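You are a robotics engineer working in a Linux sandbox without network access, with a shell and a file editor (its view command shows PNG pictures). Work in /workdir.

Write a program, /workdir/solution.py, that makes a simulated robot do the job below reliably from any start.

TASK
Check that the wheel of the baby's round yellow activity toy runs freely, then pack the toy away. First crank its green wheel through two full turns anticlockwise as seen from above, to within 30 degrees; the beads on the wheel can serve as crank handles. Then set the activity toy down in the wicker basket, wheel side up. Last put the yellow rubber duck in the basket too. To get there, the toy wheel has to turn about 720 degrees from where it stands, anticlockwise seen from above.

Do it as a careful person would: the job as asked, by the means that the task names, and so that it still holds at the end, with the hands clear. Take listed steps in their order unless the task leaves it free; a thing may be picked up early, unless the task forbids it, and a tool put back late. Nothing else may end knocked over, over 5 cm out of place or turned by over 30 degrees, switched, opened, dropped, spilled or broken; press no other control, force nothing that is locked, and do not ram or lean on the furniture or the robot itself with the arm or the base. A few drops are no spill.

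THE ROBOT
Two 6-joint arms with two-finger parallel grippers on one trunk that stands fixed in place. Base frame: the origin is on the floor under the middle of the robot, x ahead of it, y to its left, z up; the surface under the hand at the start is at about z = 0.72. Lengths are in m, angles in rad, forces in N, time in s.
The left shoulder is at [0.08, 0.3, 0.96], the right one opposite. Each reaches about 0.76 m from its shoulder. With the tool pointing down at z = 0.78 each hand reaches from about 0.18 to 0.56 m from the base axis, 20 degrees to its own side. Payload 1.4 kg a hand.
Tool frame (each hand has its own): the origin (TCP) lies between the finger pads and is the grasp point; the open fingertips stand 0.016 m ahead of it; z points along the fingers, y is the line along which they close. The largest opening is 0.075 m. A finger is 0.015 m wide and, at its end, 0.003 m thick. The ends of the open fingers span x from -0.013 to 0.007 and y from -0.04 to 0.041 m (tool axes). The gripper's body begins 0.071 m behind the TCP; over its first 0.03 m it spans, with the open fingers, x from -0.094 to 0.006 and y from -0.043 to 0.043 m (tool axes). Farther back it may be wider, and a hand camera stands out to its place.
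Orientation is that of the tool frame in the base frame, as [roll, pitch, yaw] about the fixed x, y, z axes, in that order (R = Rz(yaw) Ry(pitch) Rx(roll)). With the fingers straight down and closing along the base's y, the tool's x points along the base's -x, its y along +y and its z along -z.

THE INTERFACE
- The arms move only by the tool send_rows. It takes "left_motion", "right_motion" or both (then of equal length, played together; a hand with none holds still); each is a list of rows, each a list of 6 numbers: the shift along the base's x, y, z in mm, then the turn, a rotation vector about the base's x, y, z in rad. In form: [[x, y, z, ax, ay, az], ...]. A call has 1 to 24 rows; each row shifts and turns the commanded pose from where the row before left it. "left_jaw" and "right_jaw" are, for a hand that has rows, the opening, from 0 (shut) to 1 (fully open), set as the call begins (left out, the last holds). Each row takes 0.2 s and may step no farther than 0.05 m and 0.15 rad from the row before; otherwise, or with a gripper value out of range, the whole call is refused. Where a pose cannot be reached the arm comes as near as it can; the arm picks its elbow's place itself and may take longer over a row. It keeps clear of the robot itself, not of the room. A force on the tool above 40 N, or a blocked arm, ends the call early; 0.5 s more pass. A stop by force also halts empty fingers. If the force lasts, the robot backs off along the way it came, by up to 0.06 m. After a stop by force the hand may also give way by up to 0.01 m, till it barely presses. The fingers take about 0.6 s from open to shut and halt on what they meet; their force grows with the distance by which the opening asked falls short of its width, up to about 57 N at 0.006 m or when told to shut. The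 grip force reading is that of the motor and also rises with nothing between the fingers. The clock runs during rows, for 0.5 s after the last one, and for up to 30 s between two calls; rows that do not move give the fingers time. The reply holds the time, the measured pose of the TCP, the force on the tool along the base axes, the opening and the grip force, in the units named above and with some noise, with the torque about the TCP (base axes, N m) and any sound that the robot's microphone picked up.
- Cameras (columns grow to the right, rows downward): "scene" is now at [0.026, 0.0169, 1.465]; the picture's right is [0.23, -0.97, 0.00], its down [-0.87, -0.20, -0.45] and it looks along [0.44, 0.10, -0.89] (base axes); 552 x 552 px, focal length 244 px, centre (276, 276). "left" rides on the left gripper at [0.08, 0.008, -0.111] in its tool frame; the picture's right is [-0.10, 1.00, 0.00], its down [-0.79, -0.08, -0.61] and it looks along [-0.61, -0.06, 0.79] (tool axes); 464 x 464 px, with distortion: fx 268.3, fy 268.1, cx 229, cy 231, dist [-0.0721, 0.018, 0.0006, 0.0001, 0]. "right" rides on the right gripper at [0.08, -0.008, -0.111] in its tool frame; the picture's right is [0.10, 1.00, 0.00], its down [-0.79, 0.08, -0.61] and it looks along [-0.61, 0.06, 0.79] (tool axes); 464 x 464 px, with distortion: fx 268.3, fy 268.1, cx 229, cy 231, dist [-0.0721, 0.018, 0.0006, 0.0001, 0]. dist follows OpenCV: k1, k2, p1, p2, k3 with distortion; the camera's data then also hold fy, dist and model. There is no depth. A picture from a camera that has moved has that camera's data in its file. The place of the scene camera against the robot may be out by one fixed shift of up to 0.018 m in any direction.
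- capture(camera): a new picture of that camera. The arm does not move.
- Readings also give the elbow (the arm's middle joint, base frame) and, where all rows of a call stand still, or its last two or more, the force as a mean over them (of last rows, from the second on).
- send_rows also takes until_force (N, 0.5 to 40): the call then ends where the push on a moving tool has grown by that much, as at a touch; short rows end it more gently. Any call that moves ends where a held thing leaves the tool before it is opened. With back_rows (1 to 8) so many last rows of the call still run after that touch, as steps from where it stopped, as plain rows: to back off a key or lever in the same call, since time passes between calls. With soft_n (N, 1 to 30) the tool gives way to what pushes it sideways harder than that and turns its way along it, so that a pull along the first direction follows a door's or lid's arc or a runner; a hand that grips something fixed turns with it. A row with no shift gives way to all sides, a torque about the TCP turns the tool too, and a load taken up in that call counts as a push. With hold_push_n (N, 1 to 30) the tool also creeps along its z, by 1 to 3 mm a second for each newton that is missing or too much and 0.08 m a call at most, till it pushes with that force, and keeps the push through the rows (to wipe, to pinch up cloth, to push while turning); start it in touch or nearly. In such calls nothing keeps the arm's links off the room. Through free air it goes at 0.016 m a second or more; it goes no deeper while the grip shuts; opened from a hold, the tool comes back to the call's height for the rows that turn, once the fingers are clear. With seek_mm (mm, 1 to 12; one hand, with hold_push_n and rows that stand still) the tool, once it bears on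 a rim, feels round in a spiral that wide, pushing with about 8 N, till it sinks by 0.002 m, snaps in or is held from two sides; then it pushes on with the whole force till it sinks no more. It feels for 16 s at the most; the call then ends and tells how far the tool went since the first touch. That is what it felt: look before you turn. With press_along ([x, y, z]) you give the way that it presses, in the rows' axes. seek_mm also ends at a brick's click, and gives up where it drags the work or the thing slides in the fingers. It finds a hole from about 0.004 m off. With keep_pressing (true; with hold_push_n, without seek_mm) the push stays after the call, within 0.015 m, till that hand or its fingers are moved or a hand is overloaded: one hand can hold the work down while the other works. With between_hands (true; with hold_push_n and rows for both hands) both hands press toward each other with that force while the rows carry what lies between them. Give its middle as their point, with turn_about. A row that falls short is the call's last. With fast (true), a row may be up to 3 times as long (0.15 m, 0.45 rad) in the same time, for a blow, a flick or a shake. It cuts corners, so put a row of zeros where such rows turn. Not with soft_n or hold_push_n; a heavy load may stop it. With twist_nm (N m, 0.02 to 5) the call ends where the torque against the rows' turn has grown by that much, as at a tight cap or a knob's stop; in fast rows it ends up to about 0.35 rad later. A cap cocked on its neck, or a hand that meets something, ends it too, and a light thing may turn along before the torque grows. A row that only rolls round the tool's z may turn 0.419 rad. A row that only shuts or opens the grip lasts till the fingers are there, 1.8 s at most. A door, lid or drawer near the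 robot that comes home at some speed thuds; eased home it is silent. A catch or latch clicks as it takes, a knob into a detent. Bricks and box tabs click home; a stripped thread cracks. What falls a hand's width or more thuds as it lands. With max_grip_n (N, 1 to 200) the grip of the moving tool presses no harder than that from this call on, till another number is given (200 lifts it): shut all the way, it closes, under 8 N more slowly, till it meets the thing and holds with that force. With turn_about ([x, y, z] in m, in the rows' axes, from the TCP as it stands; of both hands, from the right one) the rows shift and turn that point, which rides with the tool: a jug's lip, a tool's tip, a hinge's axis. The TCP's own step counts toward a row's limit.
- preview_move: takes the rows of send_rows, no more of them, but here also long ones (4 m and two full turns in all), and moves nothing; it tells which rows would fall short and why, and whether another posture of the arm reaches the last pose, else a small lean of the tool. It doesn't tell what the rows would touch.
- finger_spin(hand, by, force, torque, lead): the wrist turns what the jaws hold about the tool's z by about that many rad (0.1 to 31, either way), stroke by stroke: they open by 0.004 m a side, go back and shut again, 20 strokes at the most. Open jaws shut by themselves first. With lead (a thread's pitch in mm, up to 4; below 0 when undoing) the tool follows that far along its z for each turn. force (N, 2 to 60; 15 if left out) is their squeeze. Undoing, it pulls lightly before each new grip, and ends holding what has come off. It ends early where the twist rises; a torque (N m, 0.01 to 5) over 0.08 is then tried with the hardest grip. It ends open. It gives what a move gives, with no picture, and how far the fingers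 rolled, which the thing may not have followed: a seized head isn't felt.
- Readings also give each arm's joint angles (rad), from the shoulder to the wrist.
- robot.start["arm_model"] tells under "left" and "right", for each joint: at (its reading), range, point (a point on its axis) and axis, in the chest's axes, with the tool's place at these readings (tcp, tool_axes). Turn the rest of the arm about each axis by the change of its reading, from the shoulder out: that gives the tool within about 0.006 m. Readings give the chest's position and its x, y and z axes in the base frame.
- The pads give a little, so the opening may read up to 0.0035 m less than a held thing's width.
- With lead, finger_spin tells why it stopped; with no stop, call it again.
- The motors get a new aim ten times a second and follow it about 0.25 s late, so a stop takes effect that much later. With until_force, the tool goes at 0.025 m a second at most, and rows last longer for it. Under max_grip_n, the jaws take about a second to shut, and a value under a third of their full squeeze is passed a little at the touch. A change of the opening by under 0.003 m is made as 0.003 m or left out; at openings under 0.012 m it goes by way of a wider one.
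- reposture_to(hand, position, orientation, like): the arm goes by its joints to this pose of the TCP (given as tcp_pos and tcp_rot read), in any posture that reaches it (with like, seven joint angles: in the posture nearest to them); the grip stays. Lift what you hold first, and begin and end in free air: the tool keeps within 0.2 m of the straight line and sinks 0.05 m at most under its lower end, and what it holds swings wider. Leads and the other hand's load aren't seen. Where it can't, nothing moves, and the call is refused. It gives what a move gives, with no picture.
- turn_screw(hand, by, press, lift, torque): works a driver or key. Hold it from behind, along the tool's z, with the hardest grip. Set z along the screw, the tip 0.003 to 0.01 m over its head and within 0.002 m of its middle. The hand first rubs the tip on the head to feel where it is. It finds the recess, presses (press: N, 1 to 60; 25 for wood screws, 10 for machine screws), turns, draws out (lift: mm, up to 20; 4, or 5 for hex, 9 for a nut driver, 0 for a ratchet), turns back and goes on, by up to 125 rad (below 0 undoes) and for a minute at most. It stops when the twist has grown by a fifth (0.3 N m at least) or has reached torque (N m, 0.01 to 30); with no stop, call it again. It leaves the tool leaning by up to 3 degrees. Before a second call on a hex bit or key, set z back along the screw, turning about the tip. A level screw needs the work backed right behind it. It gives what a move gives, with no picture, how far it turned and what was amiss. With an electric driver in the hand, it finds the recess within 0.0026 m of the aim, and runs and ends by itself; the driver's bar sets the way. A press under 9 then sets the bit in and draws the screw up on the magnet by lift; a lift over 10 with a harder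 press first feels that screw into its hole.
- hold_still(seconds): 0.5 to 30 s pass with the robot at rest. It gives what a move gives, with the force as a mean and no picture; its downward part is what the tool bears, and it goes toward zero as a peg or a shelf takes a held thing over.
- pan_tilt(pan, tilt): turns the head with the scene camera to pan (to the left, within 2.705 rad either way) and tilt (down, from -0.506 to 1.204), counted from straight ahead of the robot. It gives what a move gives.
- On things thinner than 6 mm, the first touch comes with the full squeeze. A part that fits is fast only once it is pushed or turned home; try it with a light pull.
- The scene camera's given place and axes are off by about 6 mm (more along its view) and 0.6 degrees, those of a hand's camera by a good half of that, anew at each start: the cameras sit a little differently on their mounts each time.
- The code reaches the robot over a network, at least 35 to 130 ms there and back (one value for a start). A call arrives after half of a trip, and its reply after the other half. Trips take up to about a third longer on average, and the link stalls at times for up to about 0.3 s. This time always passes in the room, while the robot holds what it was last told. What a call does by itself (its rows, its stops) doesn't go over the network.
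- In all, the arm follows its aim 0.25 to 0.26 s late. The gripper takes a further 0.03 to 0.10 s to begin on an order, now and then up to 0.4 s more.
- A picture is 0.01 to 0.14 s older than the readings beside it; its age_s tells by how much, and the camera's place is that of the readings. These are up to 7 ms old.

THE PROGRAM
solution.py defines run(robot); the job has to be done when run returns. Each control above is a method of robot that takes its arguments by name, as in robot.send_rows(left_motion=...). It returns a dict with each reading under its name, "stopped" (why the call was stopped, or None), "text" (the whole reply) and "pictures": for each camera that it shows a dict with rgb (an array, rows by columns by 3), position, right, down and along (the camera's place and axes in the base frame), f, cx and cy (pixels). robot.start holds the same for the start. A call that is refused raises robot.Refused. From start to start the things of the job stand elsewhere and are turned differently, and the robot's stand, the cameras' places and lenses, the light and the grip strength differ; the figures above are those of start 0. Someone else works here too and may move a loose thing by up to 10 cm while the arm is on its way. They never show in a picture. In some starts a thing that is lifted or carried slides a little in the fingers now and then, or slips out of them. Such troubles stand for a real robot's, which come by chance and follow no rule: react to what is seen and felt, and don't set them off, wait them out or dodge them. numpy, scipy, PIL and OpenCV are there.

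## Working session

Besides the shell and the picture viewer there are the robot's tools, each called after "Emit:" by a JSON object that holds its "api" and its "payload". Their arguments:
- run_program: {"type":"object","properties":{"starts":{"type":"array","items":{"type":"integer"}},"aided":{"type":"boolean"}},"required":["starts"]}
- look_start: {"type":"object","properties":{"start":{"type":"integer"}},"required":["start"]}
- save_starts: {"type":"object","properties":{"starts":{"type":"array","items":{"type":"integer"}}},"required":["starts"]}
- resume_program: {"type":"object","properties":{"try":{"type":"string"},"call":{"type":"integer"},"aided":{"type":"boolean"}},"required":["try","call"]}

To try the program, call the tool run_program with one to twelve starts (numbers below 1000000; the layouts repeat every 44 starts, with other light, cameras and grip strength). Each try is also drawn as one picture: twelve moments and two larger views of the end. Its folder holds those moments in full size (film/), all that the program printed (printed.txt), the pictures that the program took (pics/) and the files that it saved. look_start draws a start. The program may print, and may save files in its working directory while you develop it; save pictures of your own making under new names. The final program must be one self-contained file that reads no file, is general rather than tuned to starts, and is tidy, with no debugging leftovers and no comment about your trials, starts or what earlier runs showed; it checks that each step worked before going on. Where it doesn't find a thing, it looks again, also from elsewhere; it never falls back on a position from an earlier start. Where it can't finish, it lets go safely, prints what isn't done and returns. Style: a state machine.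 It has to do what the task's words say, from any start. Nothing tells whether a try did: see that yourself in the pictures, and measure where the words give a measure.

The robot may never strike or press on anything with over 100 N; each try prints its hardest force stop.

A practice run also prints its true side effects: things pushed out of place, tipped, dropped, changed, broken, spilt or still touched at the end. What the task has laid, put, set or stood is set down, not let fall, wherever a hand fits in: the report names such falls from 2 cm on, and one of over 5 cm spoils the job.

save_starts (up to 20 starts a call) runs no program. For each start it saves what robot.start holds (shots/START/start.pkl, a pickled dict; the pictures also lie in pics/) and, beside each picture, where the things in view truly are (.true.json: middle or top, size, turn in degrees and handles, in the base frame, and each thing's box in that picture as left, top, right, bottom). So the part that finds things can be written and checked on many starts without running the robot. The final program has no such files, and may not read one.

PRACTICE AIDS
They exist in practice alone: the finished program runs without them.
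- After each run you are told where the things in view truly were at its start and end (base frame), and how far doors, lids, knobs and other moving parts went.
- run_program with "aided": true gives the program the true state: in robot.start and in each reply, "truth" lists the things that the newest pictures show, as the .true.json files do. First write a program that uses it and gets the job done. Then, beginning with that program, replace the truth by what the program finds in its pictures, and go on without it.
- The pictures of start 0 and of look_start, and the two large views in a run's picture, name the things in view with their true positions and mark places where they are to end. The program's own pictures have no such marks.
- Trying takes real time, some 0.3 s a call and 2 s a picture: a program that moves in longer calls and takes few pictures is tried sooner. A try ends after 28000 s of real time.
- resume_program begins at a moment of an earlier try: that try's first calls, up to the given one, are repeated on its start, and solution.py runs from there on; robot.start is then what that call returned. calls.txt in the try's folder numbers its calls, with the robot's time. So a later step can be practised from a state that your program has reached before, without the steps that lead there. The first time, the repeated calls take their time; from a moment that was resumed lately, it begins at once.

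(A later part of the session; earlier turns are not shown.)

```bash
cd /workdir && cat src/20_view.py src/30_toy.py
```

```text
# ---------------------------------------------------------------- pictures

class View:
    """One picture with its camera; `mount_shift` corrects the camera's place along its own axes."""

    def __init__(self, picture, mount_shift=np.zeros(3)):
        self.rgb = np.asarray(picture["rgb"], np.float32)
        axes = np.array([picture["right"], picture["down"], picture["along"]], float).T
        self.given = Pose(picture["position"], turn(rotvec(axes)))
        self.pose = self.given * Pose(mount_shift)
        self.focal = np.array([picture["f"], picture.get("fy", picture["f"])])
        self.centre = np.array([picture["cx"], picture["cy"]])
        self.radial = np.asarray(picture.get("dist", [0.0, 0.0]), float)[:2]

    def _stretch(self, xy):
        square = np.minimum((xy * xy).sum(-1, keepdims=True), 2.5)
        return 1 + self.radial[0] * square + self.radial[1] * square ** 2

    def project(self, points):
        seen = self.pose.local(points)
        xy = seen[..., :2] / np.maximum(seen[..., 2:], 1e-3)
        return xy * self._stretch(xy) * self.focal + self.centre

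    def rays(self, pixels):
        xy = bent = (np.asarray(pixels, float) - self.centre) / self.focal
        for _ in range(5):
            xy = bent / self._stretch(xy)
        return unit(np.concatenate([xy, np.ones_like(xy[..., :1])], -1)) @ self.pose.R.T

    def on_level(self, pixels, z):
        """Where the rays through these pixels meet the level plane at height z."""
        rays = self.rays(pixels)
        return self.pose.p + rays * (z - self.pose.p[2]) / np.minimum(rays[..., 2:], -1e-3)

    def holds(self, pixels, border=1):
        return ((pixels >= border) & (pixels <= np.array(self.rgb.shape[1::-1]) - 1 - border)).all(-1)

    @cached_property
    def balanced(self):
        """The picture with the colour cast of the pale surfaces taken out."""
        rgb = cv2.GaussianBlur(self.rgb, (0, 0), 0.6)
        high, low = rgb.max(-1), rgb.min(-1)
        pale = (high > 110) & (high < 250) & (low > 0.72 * high)
        if pale.sum() < 0.04 * pale.size:
            return rgb
        cast = np.median(rgb[pale] / rgb[pale].mean(-1, keepdims=True), 0)
        return (rgb / cast).astype(np.float32)

    @cached_property
    def colours(self):
        """Masks of the colours that the things of the job have."""
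        hue, sat, val = cv2.split(cv2.cvtColor(self.balanced / 255, cv2.COLOR_RGB2HSV))
        shaded_yellow = (hue > 44) & (hue < 60) & (sat > 0.55) & (val > 0.22)
        masks = {
            "yellow": (hue > 40) & (hue < 72) & (sat > 0.35) & ((sat + val > 1.3) | shaded_yellow),
            "green": (hue > 95) & (hue < 162) & (sat > 0.3) & (val > 0.15),
            "red": ((hue < 16) | (hue > 335)) & (sat > 0.45) & (val > 0.25),
            "beak": ((hue < 28) | (hue > 345)) & (sat > 0.6) & (val > 0.5),
            "blue": (hue > 195) & (hue < 255) & (sat > 0.4) & (val > 0.18),
            "pale": (sat < 0.33) & (val > 0.42),
            "vivid": ((hue < 10) | (hue > 85)) & (sat > 0.35) & (val > 0.15),
            "dark": (sat < 0.3) & (val < 0.36),
            "wicker": (hue > 15) & (hue < 50) & (sat > 0.25) & (sat + val < 1.5) & (val > 0.1) & ~shaded_yellow,
        }
        return {name: mask.astype(np.float32) for name, mask in masks.items()}


def sample(image, pixels):
    """Bilinear values of an image at pixel positions of any shape; 0 outside."""
    where = [pixels[..., 1], pixels[..., 0]]
    if image.ndim == 2:
        return map_coordinates(image, where, order=1)
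    return np.stack([map_coordinates(image[..., k], where, order=1) for k in range(3)], -1)


def blobs(mask, least):
    """Pixel lists (column, row) of the connected patches of a mask, the largest first."""
    _, labels, stats, _ = cv2.connectedComponentsWithStats((mask > 0).astype(np.uint8))
    order = [k for k in np.argsort(-stats[:, cv2.CC_STAT_AREA]) if k and stats[k, cv2.CC_STAT_AREA] >= least]
    return [np.argwhere(labels == k)[:, ::-1].astype(np.float32) for k in order[:25]]


def outward(pixels, ahead):
    """Unit normals of an outline that runs from `pixels` to `ahead`."""
    step = ahead - pixels
    return unit(np.stack([-step[..., 1], step[..., 0]], -1))


def find_edges(view, image, pixels, normals, reach, least):
    """The steepest fall of `image` along each normal within `reach` pixels, and whether it is a clear one."""
    steps = np.arange(-reach - 1.5, reach + 1.51, 0.25)
    line = pixels[:, None] + normals[:, None] * steps[:, None]
    values = sample(image, line)
    fall = (values[:, :-12] - values[:, 12:]) * (view.holds(line[:, :-12]) & view.holds(line[:, 12:]))
    steps = steps[6:-6]
    peak, at = fall.max(1), steps[fall.argmax(1)]
    weight = np.clip(fall - 0.6 * peak[:, None], 0, None) * (abs(steps - at[:, None]) < 2)
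    offset = weight @ steps / (weight.sum(1) + 1e-9)
    return pixels + normals * offset[:, None], (peak > least) & (abs(at) < reach)


def fit_edges(project, edges, normals, spread, tolerance, start=None):
    """Parameters that put project(parameters) on the edges; robust, and held near 0 by their `spread`."""
    spread = np.asarray(spread, float)
    x = np.zeros(len(spread)) if start is None else start / spread

    def misses(scaled):
        return ((project(scaled * spread) - edges) * normals).sum(-1)

    for _ in range(2):
        miss = misses(x)
        slope = np.stack([(misses(x + 1e-3 * e) - miss) / 1e-3 for e in np.eye(len(x))], 1)
        step = np.zeros(len(x))
        for width in (4 * tolerance, 2 * tolerance, tolerance, tolerance):
            weight = 1 / (1 + ((miss + slope @ step) / width) ** 2) ** 2 / tolerance ** 2
            normal = slope.T @ (slope * weight[:, None]) + np.eye(len(x))
            step = -np.linalg.solve(normal, slope.T @ (weight * miss) + x)
        x = x + step
    return x * spread, misses(x), np.sqrt(np.diag(np.linalg.inv(normal))) * spread


def camera_shift(view, tool_in_camera, gap):
    """How far a hand camera sits from its given place, judged by the outline of the fingers; None if unclear."""
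    points, ahead = [], []
    for (a, b), count in zip(zip(FINGER_OUTLINE, FINGER_OUTLINE[1:]), (10, 4, 2, 7, 6)):
        row = a + np.outer((np.arange(count) + 0.5) / count, b - a) + [0, gap / 2, 0]
        points += [row, row * [1, -1, 1]]
        ahead += [row - 1e-3 * (b - a), (row + 1e-3 * (b - a)) * [1, -1, 1]]
    tool = view.pose * tool_in_camera
    points, ahead = tool.apply(np.concatenate(points)), tool.apply(np.concatenate(ahead))

    def project(shift):
        return view.project(points - shift @ view.pose.R.T)

    normals = outward(view.project(points), view.project(ahead))
    light = cv2.GaussianBlur(view.rgb[..., :2].mean(-1), (0, 0), 0.7)
    grid = np.stack(np.meshgrid(np.arange(-9, 10), np.arange(-9, 10), np.arange(-9, 10) * 1.8), -1)
    grid = grid.reshape(-1, 1, 3) * 1e-3
    pixels, shade = project(grid), np.log(light + 20)
    contrast = np.clip(sample(shade, pixels + 2 * normals) - sample(shade, pixels - 2 * normals), -0.5, 0.5)
    shift = grid[contrast.mean(1).argmax(), 0]
    for reach in (3, 2):
        edges, clear = find_edges(view, -light, project(shift), normals, reach, 20)
        if clear.mean() < 0.7:
            return None
        shift, miss, _ = fit_edges(lambda s: project(s)[clear], edges[clear], normals[clear], [0.02] * 3, 0.7, shift)
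    return shift if (abs(miss) < 0.8).sum() > 0.7 * len(points) else None


# ---------------------------------------------------------------- seeing the toy

def slab_outline(eye, centre, radius, half_height, squareness, flatness, count):
    """The outline, seen from `eye`, of a rounded slab (a superellipsoid)."""
    ring = circle(count)
    ring /= (abs(ring) ** squareness).sum(1, keepdims=True) ** (1 / squareness)
    side = np.stack([np.cos(np.linspace(-1.5, 1.5, 161)), np.sin(np.linspace(-1.5, 1.5, 161))], 1)
    side /= (abs(side) ** flatness).sum(1, keepdims=True) ** (1 / flatness)
    sight = (eye - centre) / [radius, radius, half_height]
    across = np.sign(ring) * abs(ring) ** (squareness - 1) @ sight[:2]
    facing = np.outer(across, side[:, 0] ** (flatness - 1))
    facing += sight[2] * np.sign(side[:, 1]) * abs(side[:, 1]) ** (flatness - 1)
    rim = side[np.argmax(facing > 1, 1)]
    return centre + np.c_[ring * rim[:, :1] * radius, rim[:, 1] * half_height]


def ball_outline(eye, centre, radius, count):
    sight = unit(eye - centre)
    first = unit(np.cross([0.0, 1.0, 0.0], sight))
    return centre + radius * circle(count) @ [first, np.cross(sight, first)]


def bead_centres(dial):
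    """The red, the blue and the white bead in the toy's frame, for wheel angles of any shape."""
    angles = np.add.outer(dial, np.arange(3) * 2 * np.pi / 3)
    return np.stack([BEAD_CIRCLE * np.cos(angles), BEAD_CIRCLE * np.sin(angles), np.full_like(angles, BEAD_Z)], -1)


def toy_outlines(eye, dial):
    """Outlines of the toy's parts: (name, points, points a little further on, colour mix that falls outward)."""
    loops = [("body", slab_outline(eye, np.array([0, 0.002, 0.0165]), 0.0863, 0.0165, 2.48, 3.8, 90), (0.5, 0.5, -1)),
             ("wheel", slab_outline(eye, WHEEL_CENTRE, 0.0283, 0.0054, 2, 3, 48), (-1, 1, 0))]
    loops += [("key", slab_outline(eye, key, KEY_RADIUS, 0.004, 2, 3, 20), (1, -1, 0)) for key in KEYS]
    loops += [("bead", ball_outline(eye, bead, 0.0057, 12), mix)
              for bead, mix in zip(bead_centres(dial), ((1, -1, 0), (0, -1, 1), (0.5, 0, 0.5)))]
    parts = [(name, loop, loop + 0.01 * (np.roll(loop, -1, 0) - np.roll(loop, 1, 0)), mix) for name, loop, mix in loops]
    for a, b in zip(LABEL, np.roll(LABEL, -1, 0)):
        row = a + np.outer(np.linspace(0.1, 0.9, 12), b - a)
        parts.append(("label", row, row + 0.01 * (b - a), (0, 0, 1)))
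    return parts


def match_toy(view, centre, axes):
    """The best turn of the toy and of its wheel about a wheel centre: (score, pose, dial)."""
    colours, angles = view.colours, np.radians(np.arange(0, 360, 4))
    spot = np.c_[np.r_[[[0, 0]], circle(6)], np.zeros(7)]
    turns = axes @ yawed(angles)

    def share(colour, points):
        placed = centre + np.einsum("aij,pj->api", turns, points - WHEEL_CENTRE)
        return sample(colours[colour], view.project(placed)).mean(1)

    keys = np.concatenate([key + 0.006 * spot for key in KEYS])
    label = LABEL.mean(0) + (LABEL - LABEL.mean(0)) * 0.8
    label = np.r_[label, (label + np.roll(label, 1, 0)) / 2]
    score = share("red", keys) + 0.3 * (share("pale", label) - share("yellow", label))
    best = np.argmax(score + 0.3 * (np.roll(score, 1) + np.roll(score, -1)))
    pose = Pose(centre - turns[best] @ WHEEL_CENTRE, turns[best])
    pixels = view.project(pose.apply(bead_centres(angles)[:, :, None] + 0.003 * spot))
    beads = sum(weight * sample(colours[colour], pixels[:, k]).mean(1)
                for k, (colour, weight) in enumerate((("red", 1), ("blue", 1), ("pale", 0.4))))
    beads = beads + np.roll(beads, 1) + np.roll(beads, -1)
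    return score[best] + beads.max() / 7, pose, angles[beads.argmax()]


def refine_toy(view, pose, dial):
    """Fit the toy's outlines to the picture; a Sighting, or None if they do not agree with it."""
    size = view.focal[0] / np.linalg.norm(pose.p - view.pose.p) / 1000
    brightest = view.rgb.max(-1)
    for reach in (max(3, 7 * size), max(2.5, 4 * size), 3, 2):
        names, points, edges, normals, clear = [], [], [], [], []
        for name, part, ahead, mix in toy_outlines(pose.local(view.pose.p), dial):
            pixels = view.project(pose.apply(part))
            normal = outward(pixels, view.project(pose.apply(ahead)))
            edge, found = find_edges(view, view.rgb @ np.float32(mix), pixels, normal,
                                     reach if name in ("body", "wheel", "key") else min(reach, 3 * size + 1), 22)
            outside = sample(brightest, edge + 2.5 * normal)
            found &= outside > (0.3 if name == "bead" else 0.45) * sample(brightest, edge - 2.5 * normal)
            names += [name] * len(part)
            points.append(part), edges.append(edge), normals.append(normal), clear.append(found)
        names, points, edges, normals, clear = [np.array(names)] + [np.concatenate(a) for a in (points, edges, normals, clear)]
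        if clear.sum() < 40:
            return None
        points, on_wheel = points[clear], (names == "bead")[clear, None]

        def moved(x):
            return pose * Pose(x[:3], turn(x[3:6]))

        def project(x):
            return view.project(moved(x).apply(np.where(on_wheel, points @ yawed(x[6]).T, points)))

        x, miss, _ = fit_edges(project, edges[clear], normals[clear], [0.02] * 3 + [0.1, 0.1, 0.3, 0.3], reach / 4)
        pose, dial = moved(x), dial + x[6]
    fitting = np.zeros(len(names), bool)
    fitting[clear] = abs(miss) < 1.0
    shares = {name: fitting[names == name].mean() for name in ("body", "wheel", "key", "bead", "label")}
    if shares["wheel"] < 0.4 or shares["bead"] < 0.3 or shares["key"] + shares["label"] < 0.5:
        return None
    return Sighting(pose, np.mean(list(shares.values())), wrap(dial))


def see_toy(view, underside, expected=None):
    """The toy in a hand camera's picture, its underside being near that height; `expected` is a pose and wheel angle."""
    best = refine_toy(view, *expected) if expected else None
    wheels = cv2.morphologyEx(view.colours["green"], cv2.MORPH_CLOSE, np.ones((5, 5), np.uint8))
    for blob in blobs(wheels, 150)[:6]:
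        hull = cv2.convexHull(blob)[:, 0]
        middle = (hull.min(0) + hull.max(0)) / 2
        around = middle + (hull - middle) * 1.25
        if sample(view.colours["yellow"], around).mean() < 0.25:
            continue
        rays = view.rays(hull)
        distance = 2 * WHEEL_RADIUS / np.linalg.norm(rays[:, None] - rays, axis=-1).max()
        centres = [view.on_level(middle, underside + WHEEL_CENTRE[2]), view.pose.p + distance * view.rays(middle)]
        leans = [np.eye(3)] + [turn([*way, 0]) for way in np.r_[0.35 * circle(6), 0.7 * circle(10)]]
        level = [match_toy(view, centre, leans[0]) for centre in centres]
        for guesses in (level, (match_toy(view, centres[1], lean) for lean in leans[1:])):
            ranked = sorted(guesses, key=lambda guess: -guess[0])[:3]
            for _, pose, dial in ranked:
                fit = refine_toy(view, pose, dial)
                if fit and fit.quality > (best.quality if best else 0):
                    best = fit
                if best and best.quality > 0.65:
                    return best
    return best


def spot_toy(view, underside):
    """The toy's rough pose from afar: a green wheel in the middle of a yellow disc."""
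    wheels = cv2.morphologyEx(view.colours["green"], cv2.MORPH_CLOSE, np.ones((5, 5), np.uint8))
    ring, best = np.c_[circle(24), np.zeros(24)], None
    for blob in blobs(wheels, 30):
        centre = view.on_level((blob.min(0) + blob.max(0)) / 2, underside + WHEEL_CENTRE[2])
        wheel, body, beyond = (sample(view.colours[colour], view.project(centre + radius * ring)).mean()
                               for colour, radius in (("green", 0.015), ("yellow", 0.042), ("yellow", 0.13)))
        if wheel > 0.2 and body - beyond > (best.quality if best else 0.3):
            best = Sighting(match_toy(view, centre, np.eye(3))[1], body - beyond)
    return best
```

```bash
cd /workdir && ls runs/006_start4 runs/006_start4/film; head -c 7000 runs/006_start4/printed.txt
```

```text
runs/006_start4:
calls.txt
film
film.png
log.pkl
pics
printed.txt
solution.py

runs/006_start4/film:
00_0s.png
01_39s.png
02_73s.png
03_118s.png
04_203s.png
05_303s.png
06_389s.png
07_518s.png
08_603s.png
09_689s.png
10_772s.png
11_859s.png
[  0    0.0] survey
      basket by head (array([0.463, 0.219, 0.74 ]), 1.2, 0.87)
      basket (array([0.463, 0.219]), 1.2) toy None duck None shift None [array([0., 0., 0.]), array([0., 0., 0.])]
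[  3    7.5] calibrate
      #6 basket by hand (array([0.46 , 0.213, 0.711]), 0.4, 3.5, 0.74) was [0.465 0.219 0.739] [0.474, 0.214, 0.785] -180.0
      basket (array([0.476, 0.213]), 0.4) toy None duck None shift [ 0.011 -0.007 -0.019] [array([ 0.714, -3.452,  0.   ]), array([0., 0., 0.])]
[  6   12.0] survey
      basket by head (array([0.474, 0.212, 0.722]), 1.2, 0.89)
      basket (array([0.476, 0.213]), 0.4) toy [ 0.608 -0.183  0.72 ] duck [ 0.74  -0.412  0.704] shift [ 0.011 -0.007 -0.019] [array([ 0.714, -3.452,  0.   ]), array([0., 0., 0.])]
[  8   17.0] decide
      plan right activity toy cost 9.0 yaw -52 tilt 24 stroke 100 stop False
[  8   17.0] approach
      #12  toy q 0.81 at [ 0.607 -0.179  0.732] yaw -34 lean 0.0 in tool [ 9.4 -4.3 85. ] miss [-19.5  13.1  67.1] turned 0.0 skew [ 1.6 -4.2] gap 0.0711 ([0.604, -0.178, 0.736], -37.0, 0, 0.0)
[ 12   25.0] grip
   TEXT ["right hand out of reach, approached as far as the arm can: row 4 (row 4: the arm can't take that pose from this posture; short by 0.011 m and 0.017 rad)"]
   TEXT ["right hand out of reach, approached as far as the arm can: row 1 (row 1: the arm can't take that pose from this posture; short by 0.006 m and 0.0 rad)"]
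   TEXT ["right hand out of reach, approached as far as the arm can: row 1 (row 1: the arm can't take that pose from this posture; short by 0.005 m and 0.017 rad)"]
      #16  toy q 0.78 at [ 0.597 -0.186  0.726] yaw -34 lean 0.0 in tool [ 13.1 -18.8  53.1] miss [ 5.4 16.9 40.5] turned 0.0 skew [ 1.7 -5.1] gap 0.0711 ([0.604, -0.178, 0.736], -37.0, 0, 0.0)
[ 17   30.1] decide
      plan right activity toy cost 9.9 yaw -42 tilt 24 stroke 90 stop False
[ 17   30.1] approach
      #20  toy q 0.83 at [ 0.607 -0.181  0.731] yaw -34 lean 0.0 in tool [-8.4 10.3 99. ] miss [-44.   11.5  72.8] turned 0.0 skew [ 1.6 -4.1] gap 0.0711 ([0.604, -0.178, 0.736], -37.0, 0, 0.0)
[ 20   31.9] decide
      plan right activity toy cost 12.5 yaw -12 tilt 24 stroke 0 stop True
[ 20   31.9] approach
      #23  toy q 0.86 at [ 0.607 -0.181  0.73 ] yaw -34 lean 0.0 in tool [-3.7 -7.1 98.4] miss [-38.7   4.3  74.9] turned 0.0 skew [ 1.8 -3.7] gap 0.0711 ([0.604, -0.178, 0.736], -37.0, 0, 0.0)
[ 23   34.7] grip
      #25  toy q 0.78 at [ 0.607 -0.181  0.73 ] yaw -34 lean 0.0 in tool [ 3.2 -2.9 44.2] miss [-10.9   2.4  27.7] turned 0.0 skew [ 1.9 -3.8] gap 0.0711 ([0.604, -0.178, 0.736], -37.0, 0, 0.0)
      #27  toy q 0.66 at [ 0.607 -0.182  0.73 ] yaw -34 lean 0.0 in tool [-0.5 -0.9 21.3] miss [-4.5  0.9  5.5] turned 0.0 skew [ 1.9 -3.7] gap 0.0711 ([0.604, -0.178, 0.736], -37.0, 0, 0.0)
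      #35  toy q 0.63 at [ 0.607 -0.181  0.731] yaw -34 lean 0.0 in tool [ 2.   0.5 13.7] miss [ 0.6 -0.5 -0.5] turned 0.0 skew [ 1.9 -3.6] gap 0.0711 ([0.604, -0.178, 0.737], -37.0, 0, -0.0)
[ 36   45.8] lift
      #38  toy q 0.62 at [ 0.595 -0.184  0.752] yaw -36 lean 1.8 in tool [ 1.8 -0.2 13.8]  turned 1.5 skew [ 1.9 -3.6] gap 0.056 ([0.592, -0.181, 0.757], -39.0, 2, 2.0)
[ 38   47.7] carry_to_table
      #41  toy q 0.64 at [ 0.462 -0.026  0.773] yaw -47 lean 1.5 in tool [ 1.7 -0.2 13.8]  turned 3.3 skew [ 1.9 -3.6] gap 0.056 ([0.46, -0.021, 0.775], -50.0, 1, 3.4)
      lowered: miss [ 3.6  4.7 -1.9] trail [-12.1   4.   23.1] z [21.5 29.  26.7 23.6 18.9 16.  12.   7.   2.7  0.3 -0.8 -0.9] Fz [-3.4, -1.2, 1.5, 0.2, 0.1, -1.1, 0.7, -0.2, 0.4, -0.5, 1.2, 1.9]
[ 53   62.3] release
      #57  toy q 0.83 at [ 0.447 -0.026  0.733] yaw -38 lean 0.0 in tool [-4.9 -1.  90.9] miss [-36.5   5.1  67.3] turned -6.1 skew [ 1.1 -3.9] gap 0.0711 ([0.442, -0.022, 0.737], -41.0, 0, -5.9)
[ 57   66.1] survey
      basket by head (array([0.474, 0.212, 0.722]), 1.4, 0.84)
      basket (array([0.476, 0.213]), 0.4) toy [ 0.447 -0.026  0.717] duck [ 0.74  -0.412  0.704] shift [ 0.011 -0.007 -0.019] [array([ 0.714, -3.452,  0.   ]), array([ 1.097, -3.917,  0.   ])]
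[ 60   72.5] decide
      plan right activity toy cost 4.0 yaw -75 tilt 8 stroke 180 stop False
[ 60   72.5] approach
      #64  toy q 0.91 at [ 0.445 -0.027  0.735] yaw -38 lean 0.0 in tool [-6.4  1.3 94.6] miss [-16.3   8.9  78.9] turned -6.3 skew [ 0.2 -3.6] gap 0.0711 ([0.442, -0.022, 0.737], -41.0, 0, -5.9)
[ 64   80.5] grip
      #69  toy q 0.84 at [ 0.445 -0.028  0.736] yaw -38 lean 0.0 in tool [-1.1 -1.4 39.5] miss [-1.9  3.7 25.5] turned -6.5 skew [-0.  -3.5] gap 0.0711 ([0.442, -0.022, 0.737], -41.0, 0, -5.9)
      #71  toy q 0.79 at [ 0.444 -0.029  0.736] yaw -38 lean 0.0 in tool [ 1.2 -2.7 27.7] miss [ 1.4  1.8 14.2] turned -6.3 skew [ 0.2 -3.6] gap 0.0711 ([0.442, -0.022, 0.737], -41.0, 0, -5.9)
      #79  toy q 0.73 at [ 0.444 -0.028  0.736] yaw -38 lean 0.0 in tool [ 0.7 -0.5 12.5] miss [ 1.6 -0.7 -1. ] turned -6.5 skew [ 0.3 -3.5] gap 0.0711 ([0.442, -0.022, 0.737], -41.0, 0, -5.9)
[ 80   93.9] crank
   TEXT ['right hand out of reach, approached as far as the arm can: row 5 (row 5: joint 4 at its end (1 is at the shoulder); short by 0.007 m and 0.0 rad)']
      #86  toy q 0.92 at [ 0.418 -0.03   0.741] yaw 115 lean 0.0 in tool [ 16.2 -14.3  82.2] miss [ 0.5 -0.  71.5] turned 17.9 skew [-0.4 -2.7] gap 0.0708 ([0.41, -0.027, 0.737], 112.0, 0, 18.1)
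[ 86  105.1] decide
      plan right activity toy cost 3.2 yaw -77 tilt 8 stroke 180 stop False
[ 86  105.1] approach
      #92  toy q 0.92 at [ 0.416 -0.03   0.736] yaw 115 lean 0.0 in tool [-11.7   1.9  91.3] miss [-19.3   9.7  75.4] turned 18.1 skew [ 0.2 -3.6] gap 0.0708 ([0.41, -0.027, 0.737], 112.0, 0, 18.1)
[ 92  114.2] grip
      #95  toy q 0.90 at [ 0.415 -0.031  0.736] yaw 115 lean 0.0 in tool [ 0.5 -2.5 39.8] miss [-0.4  3.3 26. ] turned 17.8 skew [ 0.2 -3.7] gap 0.0708 ([0.41, -0.027, 0.737], 112.0, 0, 18.1)
      #97  toy q 0.82 at [ 0.415 -0.031  0.736] yaw 115 lean 0.0 in tool [ 0.1  0.9 19.4] miss [-0.4 -0.6  5.7] turned 17.9 skew [ 0.2 -3.7] gap 0.0708 ([0.41, -0.027, 0.737], 112.0, 0, 18.1)
      #103  toy q 0.81 at [ 0.414 -0.03   0.736] yaw 115 lean 0.0 in tool [-0.3  1.3 12.9] miss [-0.3 -1.3 -0.7] turned 17.9 skew [ 0.1 -3.7] gap 0.0708 ([0.41, -0.027, 0.737], 112.0, 0, 18.1)
[104  124.0] crank
      #110  toy q 0.92 at [ 0.394 -0.026  0.739] yaw -93 lean 0.0 in tool [ 14.  -15.6  77.8] miss [-4.  -5.2 66.8] turned 34.3 skew [-0.1 -2.5] gap 0.0705 ([0.39, -0.021, 0.737], -95.0, 0, 34.9)
[110  135.2] decide
      plan right activity toy cost 4.0 yaw -59 tilt 8 stroke 160 stop False
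[110  135.2] approach
      #113  toy q 0.91 at [ 0.393 -0.027  0.735] yaw -93 lean 0.0 in tool [-13.   -1.9  88.5] miss [-21.8   6.9  72.3] turned 34.5 skew [ 0.2 -3.6] gap 0.0705 ([0.39, -0.021, 0.737], -95.0, 0, 34.9)
[113  141.7] grip
      #115  toy q 0.90 at [ 0.392 -0.026  0.735] yaw -93 lean 0.0 in tool [ 0.9 -2.2 45.9] miss [-2.5  2.5 32.1] turned 34.3 skew [ 0.1 -3.8] gap 0.0705 ([0.39, -0.021, 0.737], -95.0, 0, 34.9)
 
```

```bash
cd /workdir && tail -c +7000 runs/006_start4/printed.txt | cut -c1-230 | grep -v "^\[.*\] \(grip\|approach\)" | head -70
```

```text
      #117  toy q 0.81 at [ 0.392 -0.027  0.735] yaw -93 lean 0.0 in tool [-0.8 -1.3 20.3] miss [-0.4  1.5  6.5] turned 34.3 skew [-0.  -3.7] gap 0.0705 ([0.39, -0.021, 0.737], -95.0, 0, 34.9)
      #125  toy q 0.78 at [ 0.391 -0.026  0.735] yaw -93 lean 0.0 in tool [-0.3  1.7 13.1] miss [ 0.1 -1.8 -0.5] turned 34.4 skew [ 0.1 -3.7] gap 0.0705 ([0.39, -0.021, 0.737], -95.0, 0, 34.9)
[126  152.7] crank
      #132  toy q 0.91 at [ 0.373 -0.024  0.739] yaw 23 lean 0.0 in tool [ 18.2 -20.9  78.3] miss [-8.9 -3.6 68.7] turned 75.4 skew [-0.2 -2.8] gap 0.0711 ([0.365, -0.017, 0.737], 20.0, 0, 75.9)
[132  163.0] decide
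      plan right activity toy cost 4.0 yaw -91 tilt 8 stroke 180 stop False
      #136  toy q 0.91 at [ 0.369 -0.023  0.736] yaw 23 lean 0.0 in tool [-5.6  4.2 86.3] miss [-14.4   7.2  71.1] turned 75.3 skew [-0.2 -3.5] gap 0.0711 ([0.365, -0.017, 0.737], 20.0, 0, 75.9)
      #138  toy q 0.85 at [ 0.369 -0.024  0.736] yaw 23 lean 0.0 in tool [-5.7 -3.3 48.8] miss [-4.6  8.8 34.2] turned 75.2 skew [ 0.1 -3.6] gap 0.0711 ([0.365, -0.017, 0.737], 20.0, 0, 75.9)
      #146  toy q 0.80 at [ 0.368 -0.024  0.737] yaw 23 lean 0.0 in tool [ 0.8  1.6 18. ] miss [-0.6 -1.8  4.5] turned 75.2 skew [-0.1 -3.5] gap 0.0711 ([0.365, -0.017, 0.737], 20.0, 0, 75.9)
      #154  toy q 0.75 at [ 0.368 -0.024  0.736] yaw 23 lean 0.0 in tool [-0.5  1.3 12.9] miss [-0.7 -1.2 -0.8] turned 74.8 skew [-0.1 -3.7] gap 0.0711 ([0.365, -0.017, 0.737], 20.0, 0, 75.9)
[155  186.6] crank
      #161  toy q 0.89 at [ 0.342 -0.027  0.739] yaw 177 lean 0.0 in tool [ 14.7 -14.   81.3] miss [-2.5 -1.6 70.2] turned 99.7 skew [-0.2 -2.8] gap 0.0708 ([0.335, -0.024, 0.737], 174.0, 0, 100.1)
[161  197.7] decide
      plan right activity toy cost 3.5 yaw -74 tilt 8 stroke 180 stop False
      #164  toy q 0.91 at [ 0.339 -0.028  0.736] yaw 176 lean 0.0 in tool [-10.1   0.1  87.7] miss [-18.    7.2  72. ] turned 99.9 skew [ 0.  -3.5] gap 0.0708 ([0.335, -0.024, 0.737], 174.0, 0, 100.1)
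      #166  toy q 0.82 at [ 0.339 -0.028  0.736] yaw 176 lean 0.0 in tool [-1.8 -3.7 46.7] miss [-3.5  5.3 32.6] turned 99.5 skew [ 0.2 -3.6] gap 0.0708 ([0.335, -0.024, 0.737], 174.0, 0, 100.1)
      #168  toy q 0.71 at [ 0.339 -0.028  0.736] yaw 176 lean 0.0 in tool [-0.4 -0.1 18.9] miss [-0.2  0.3  5.2] turned 99.5 skew [ 0.  -3.7] gap 0.0708 ([0.335, -0.024, 0.737], 174.0, 0, 100.1)
      #176  toy q 0.70 at [ 0.338 -0.027  0.736] yaw 176 lean 0.0 in tool [ 0.6  0.7 12.4] miss [ 1.1 -1.4 -1.1] turned 99.8 skew [-0.1 -3.6] gap 0.0708 ([0.335, -0.024, 0.737], 174.0, 0, 100.1)
[177  214.8] crank
      #183  toy q 0.92 at [ 0.318 -0.024  0.739] yaw -34 lean 0.0 in tool [ 17.  -15.4  79. ] miss [-4.8 -3.5 68.5] turned 126.5 skew [-0.3 -2.6] gap 0.0711 ([0.311, -0.017, 0.737], -36.0, 0, 127.1)
[183  226.0] decide
      plan right activity toy cost 3.9 yaw -107 tilt 8 stroke 180 stop False
      #187  toy q 0.90 at [ 0.314 -0.024  0.737] yaw -33 lean 0.0 in tool [-4.6  4.4 86.8] miss [-12.5   9.2  71.7] turned 126.5 skew [-0.2 -3.3] gap 0.0711 ([0.311, -0.017, 0.737], -36.0, 0, 127.1)
      #189  toy q 0.87 at [ 0.315 -0.025  0.736] yaw -33 lean 0.0 in tool [-5.  -1.8 47.5] miss [-3.8  8.1 32.9] turned 126.3 skew [-0.2 -3.4] gap 0.0711 ([0.311, -0.017, 0.737], -36.0, 0, 127.1)
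      #191  toy q 0.84 at [ 0.313 -0.024  0.736] yaw -33 lean 0.0 in tool [ 1.5 -1.5 18.7] miss [ 2.  -0.7  5.3] turned 126.4 skew [-0.3 -3.5] gap 0.0711 ([0.311, -0.017, 0.737], -36.0, 0, 127.1)
      #193  toy q 0.80 at [ 0.313 -0.024  0.737] yaw -33 lean 0.0 in tool [ 0.1 -1.  13.5] miss [ 1.3 -0.3 -0.1] turned 126.6 skew [-0.4 -3.6] gap 0.0711 ([0.311, -0.017, 0.737], -36.0, 0, 127.1)
[194  240.4] crank
   TEXT ['heard: thud']
      #200 activity toy NOT SEEN ([0.337, -0.046, 0.017], 108.0, 0, 117.5)
      #201 activity toy NOT SEEN ([0.337, -0.046, 0.017], 108.0, 0, 117.5)
Setback: the activity toy is not in view
[201  251.7] recover
[201  251.7] survey
      basket by head (array([0.474, 0.212, 0.722]), 1.3, 0.87)
      basket (array([0.476, 0.213]), 0.4) toy None duck [ 0.74  -0.412  0.704] shift [ 0.011 -0.007 -0.019] [array([ 0.714, -3.452,  0.   ]), array([-0.385, -3.555,  0.   ])]
[204  260.4] decide
[204  260.4] search
      #206 activity toy NOT SEEN ([0.337, -0.046, 0.017], 108.0, 0, 117.5)
      #208 activity toy NOT SEEN ([0.337, -0.046, 0.017], 108.0, 0, 117.5)
      #210 activity toy NOT SEEN ([0.337, -0.046, 0.017], 108.0, 0, 117.5)
      #212 activity toy NOT SEEN ([0.337, -0.046, 0.017], 108.0, 0, 117.5)
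      #214 activity toy NOT SEEN ([0.337, -0.046, 0.017], 108.0, 0, 117.5)
      #218 activity toy NOT SEEN ([0.337, -0.046, 0.017], 108.0, 0, 117.5)
      #220 activity toy NOT SEEN ([0.337, -0.046, 0.017], 108.0, 0, 117.5)
      #222 activity toy NOT SEEN ([0.337, -0.046, 0.017], 108.0, 0, 117.5)
      #224 activity toy NOT SEEN ([0.337, -0.046, 0.017], 108.0, 0, 117.5)
      #226 activity toy NOT SEEN ([0.337, -0.046, 0.017], 108.0, 0, 117.5)
      #228 activity toy NOT SEEN ([0.337, -0.046, 0.017], 108.0, 0, 117.5)
Setback: the activity toy is nowhere to be seen
[228  295.8] recover
[228  295.8] survey
      basket by head (array([0.474, 0.212, 0.722]), 1.3, 0.88)
      basket (array([0.476, 0.213]), 0.4) toy None duck [ 0.74  -0.412  0.704] shift [ 0.011 -0.007 -0.019] [array([ 0.714, -3.452,  0.   ]), array([-0.385, -3.555,  0.   ])]
[231  303.0] decide
[231  303.0] search
      #233 activity toy NOT SEEN ([0.337, -0.046, 0.017], 108.0, 0, 117.5)
      #235 activity toy NOT SEEN ([0.337, -0.046, 0.017], 108.0, 0, 117.5)
      #237 activity toy NOT SEEN ([0.337, -0.046, 0.017], 108.0, 0, 117.5)
      #239 activity toy NOT SEEN ([0.337, -0.046, 0.017], 108.0, 0, 117.5)
      #241 activity toy NOT SEEN ([0.337, -0.046, 0.017], 108.0, 0, 117.5)
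      #245 activity toy NOT SEEN ([0.337, -0.046, 0.017], 108.0, 0, 117.5)
      #247 activity toy NOT SEEN ([0.337, -0.046, 0.017], 108.0, 0, 117.5)
      #249 activity toy NOT SEEN ([0.337, -0.046, 0.017], 108.0, 0, 117.5)
      #251 activity toy NOT SEEN ([0.337, -0.046, 0.017], 108.0, 0, 117.5)
      #253 activity toy NOT SEEN ([0.337, -0.046, 0.017], 108.0, 0, 117.5)
      #255 activity toy NOT SEEN ([0.337, -0.046, 0.017], 108.0, 0, 117.5)
Setback: the activity toy is nowhere to be seen
[255  338.8] recover
[255  338.8] survey
      basket by head (array([0.474, 0.212, 0.722]), 1.2, 0.88)
```

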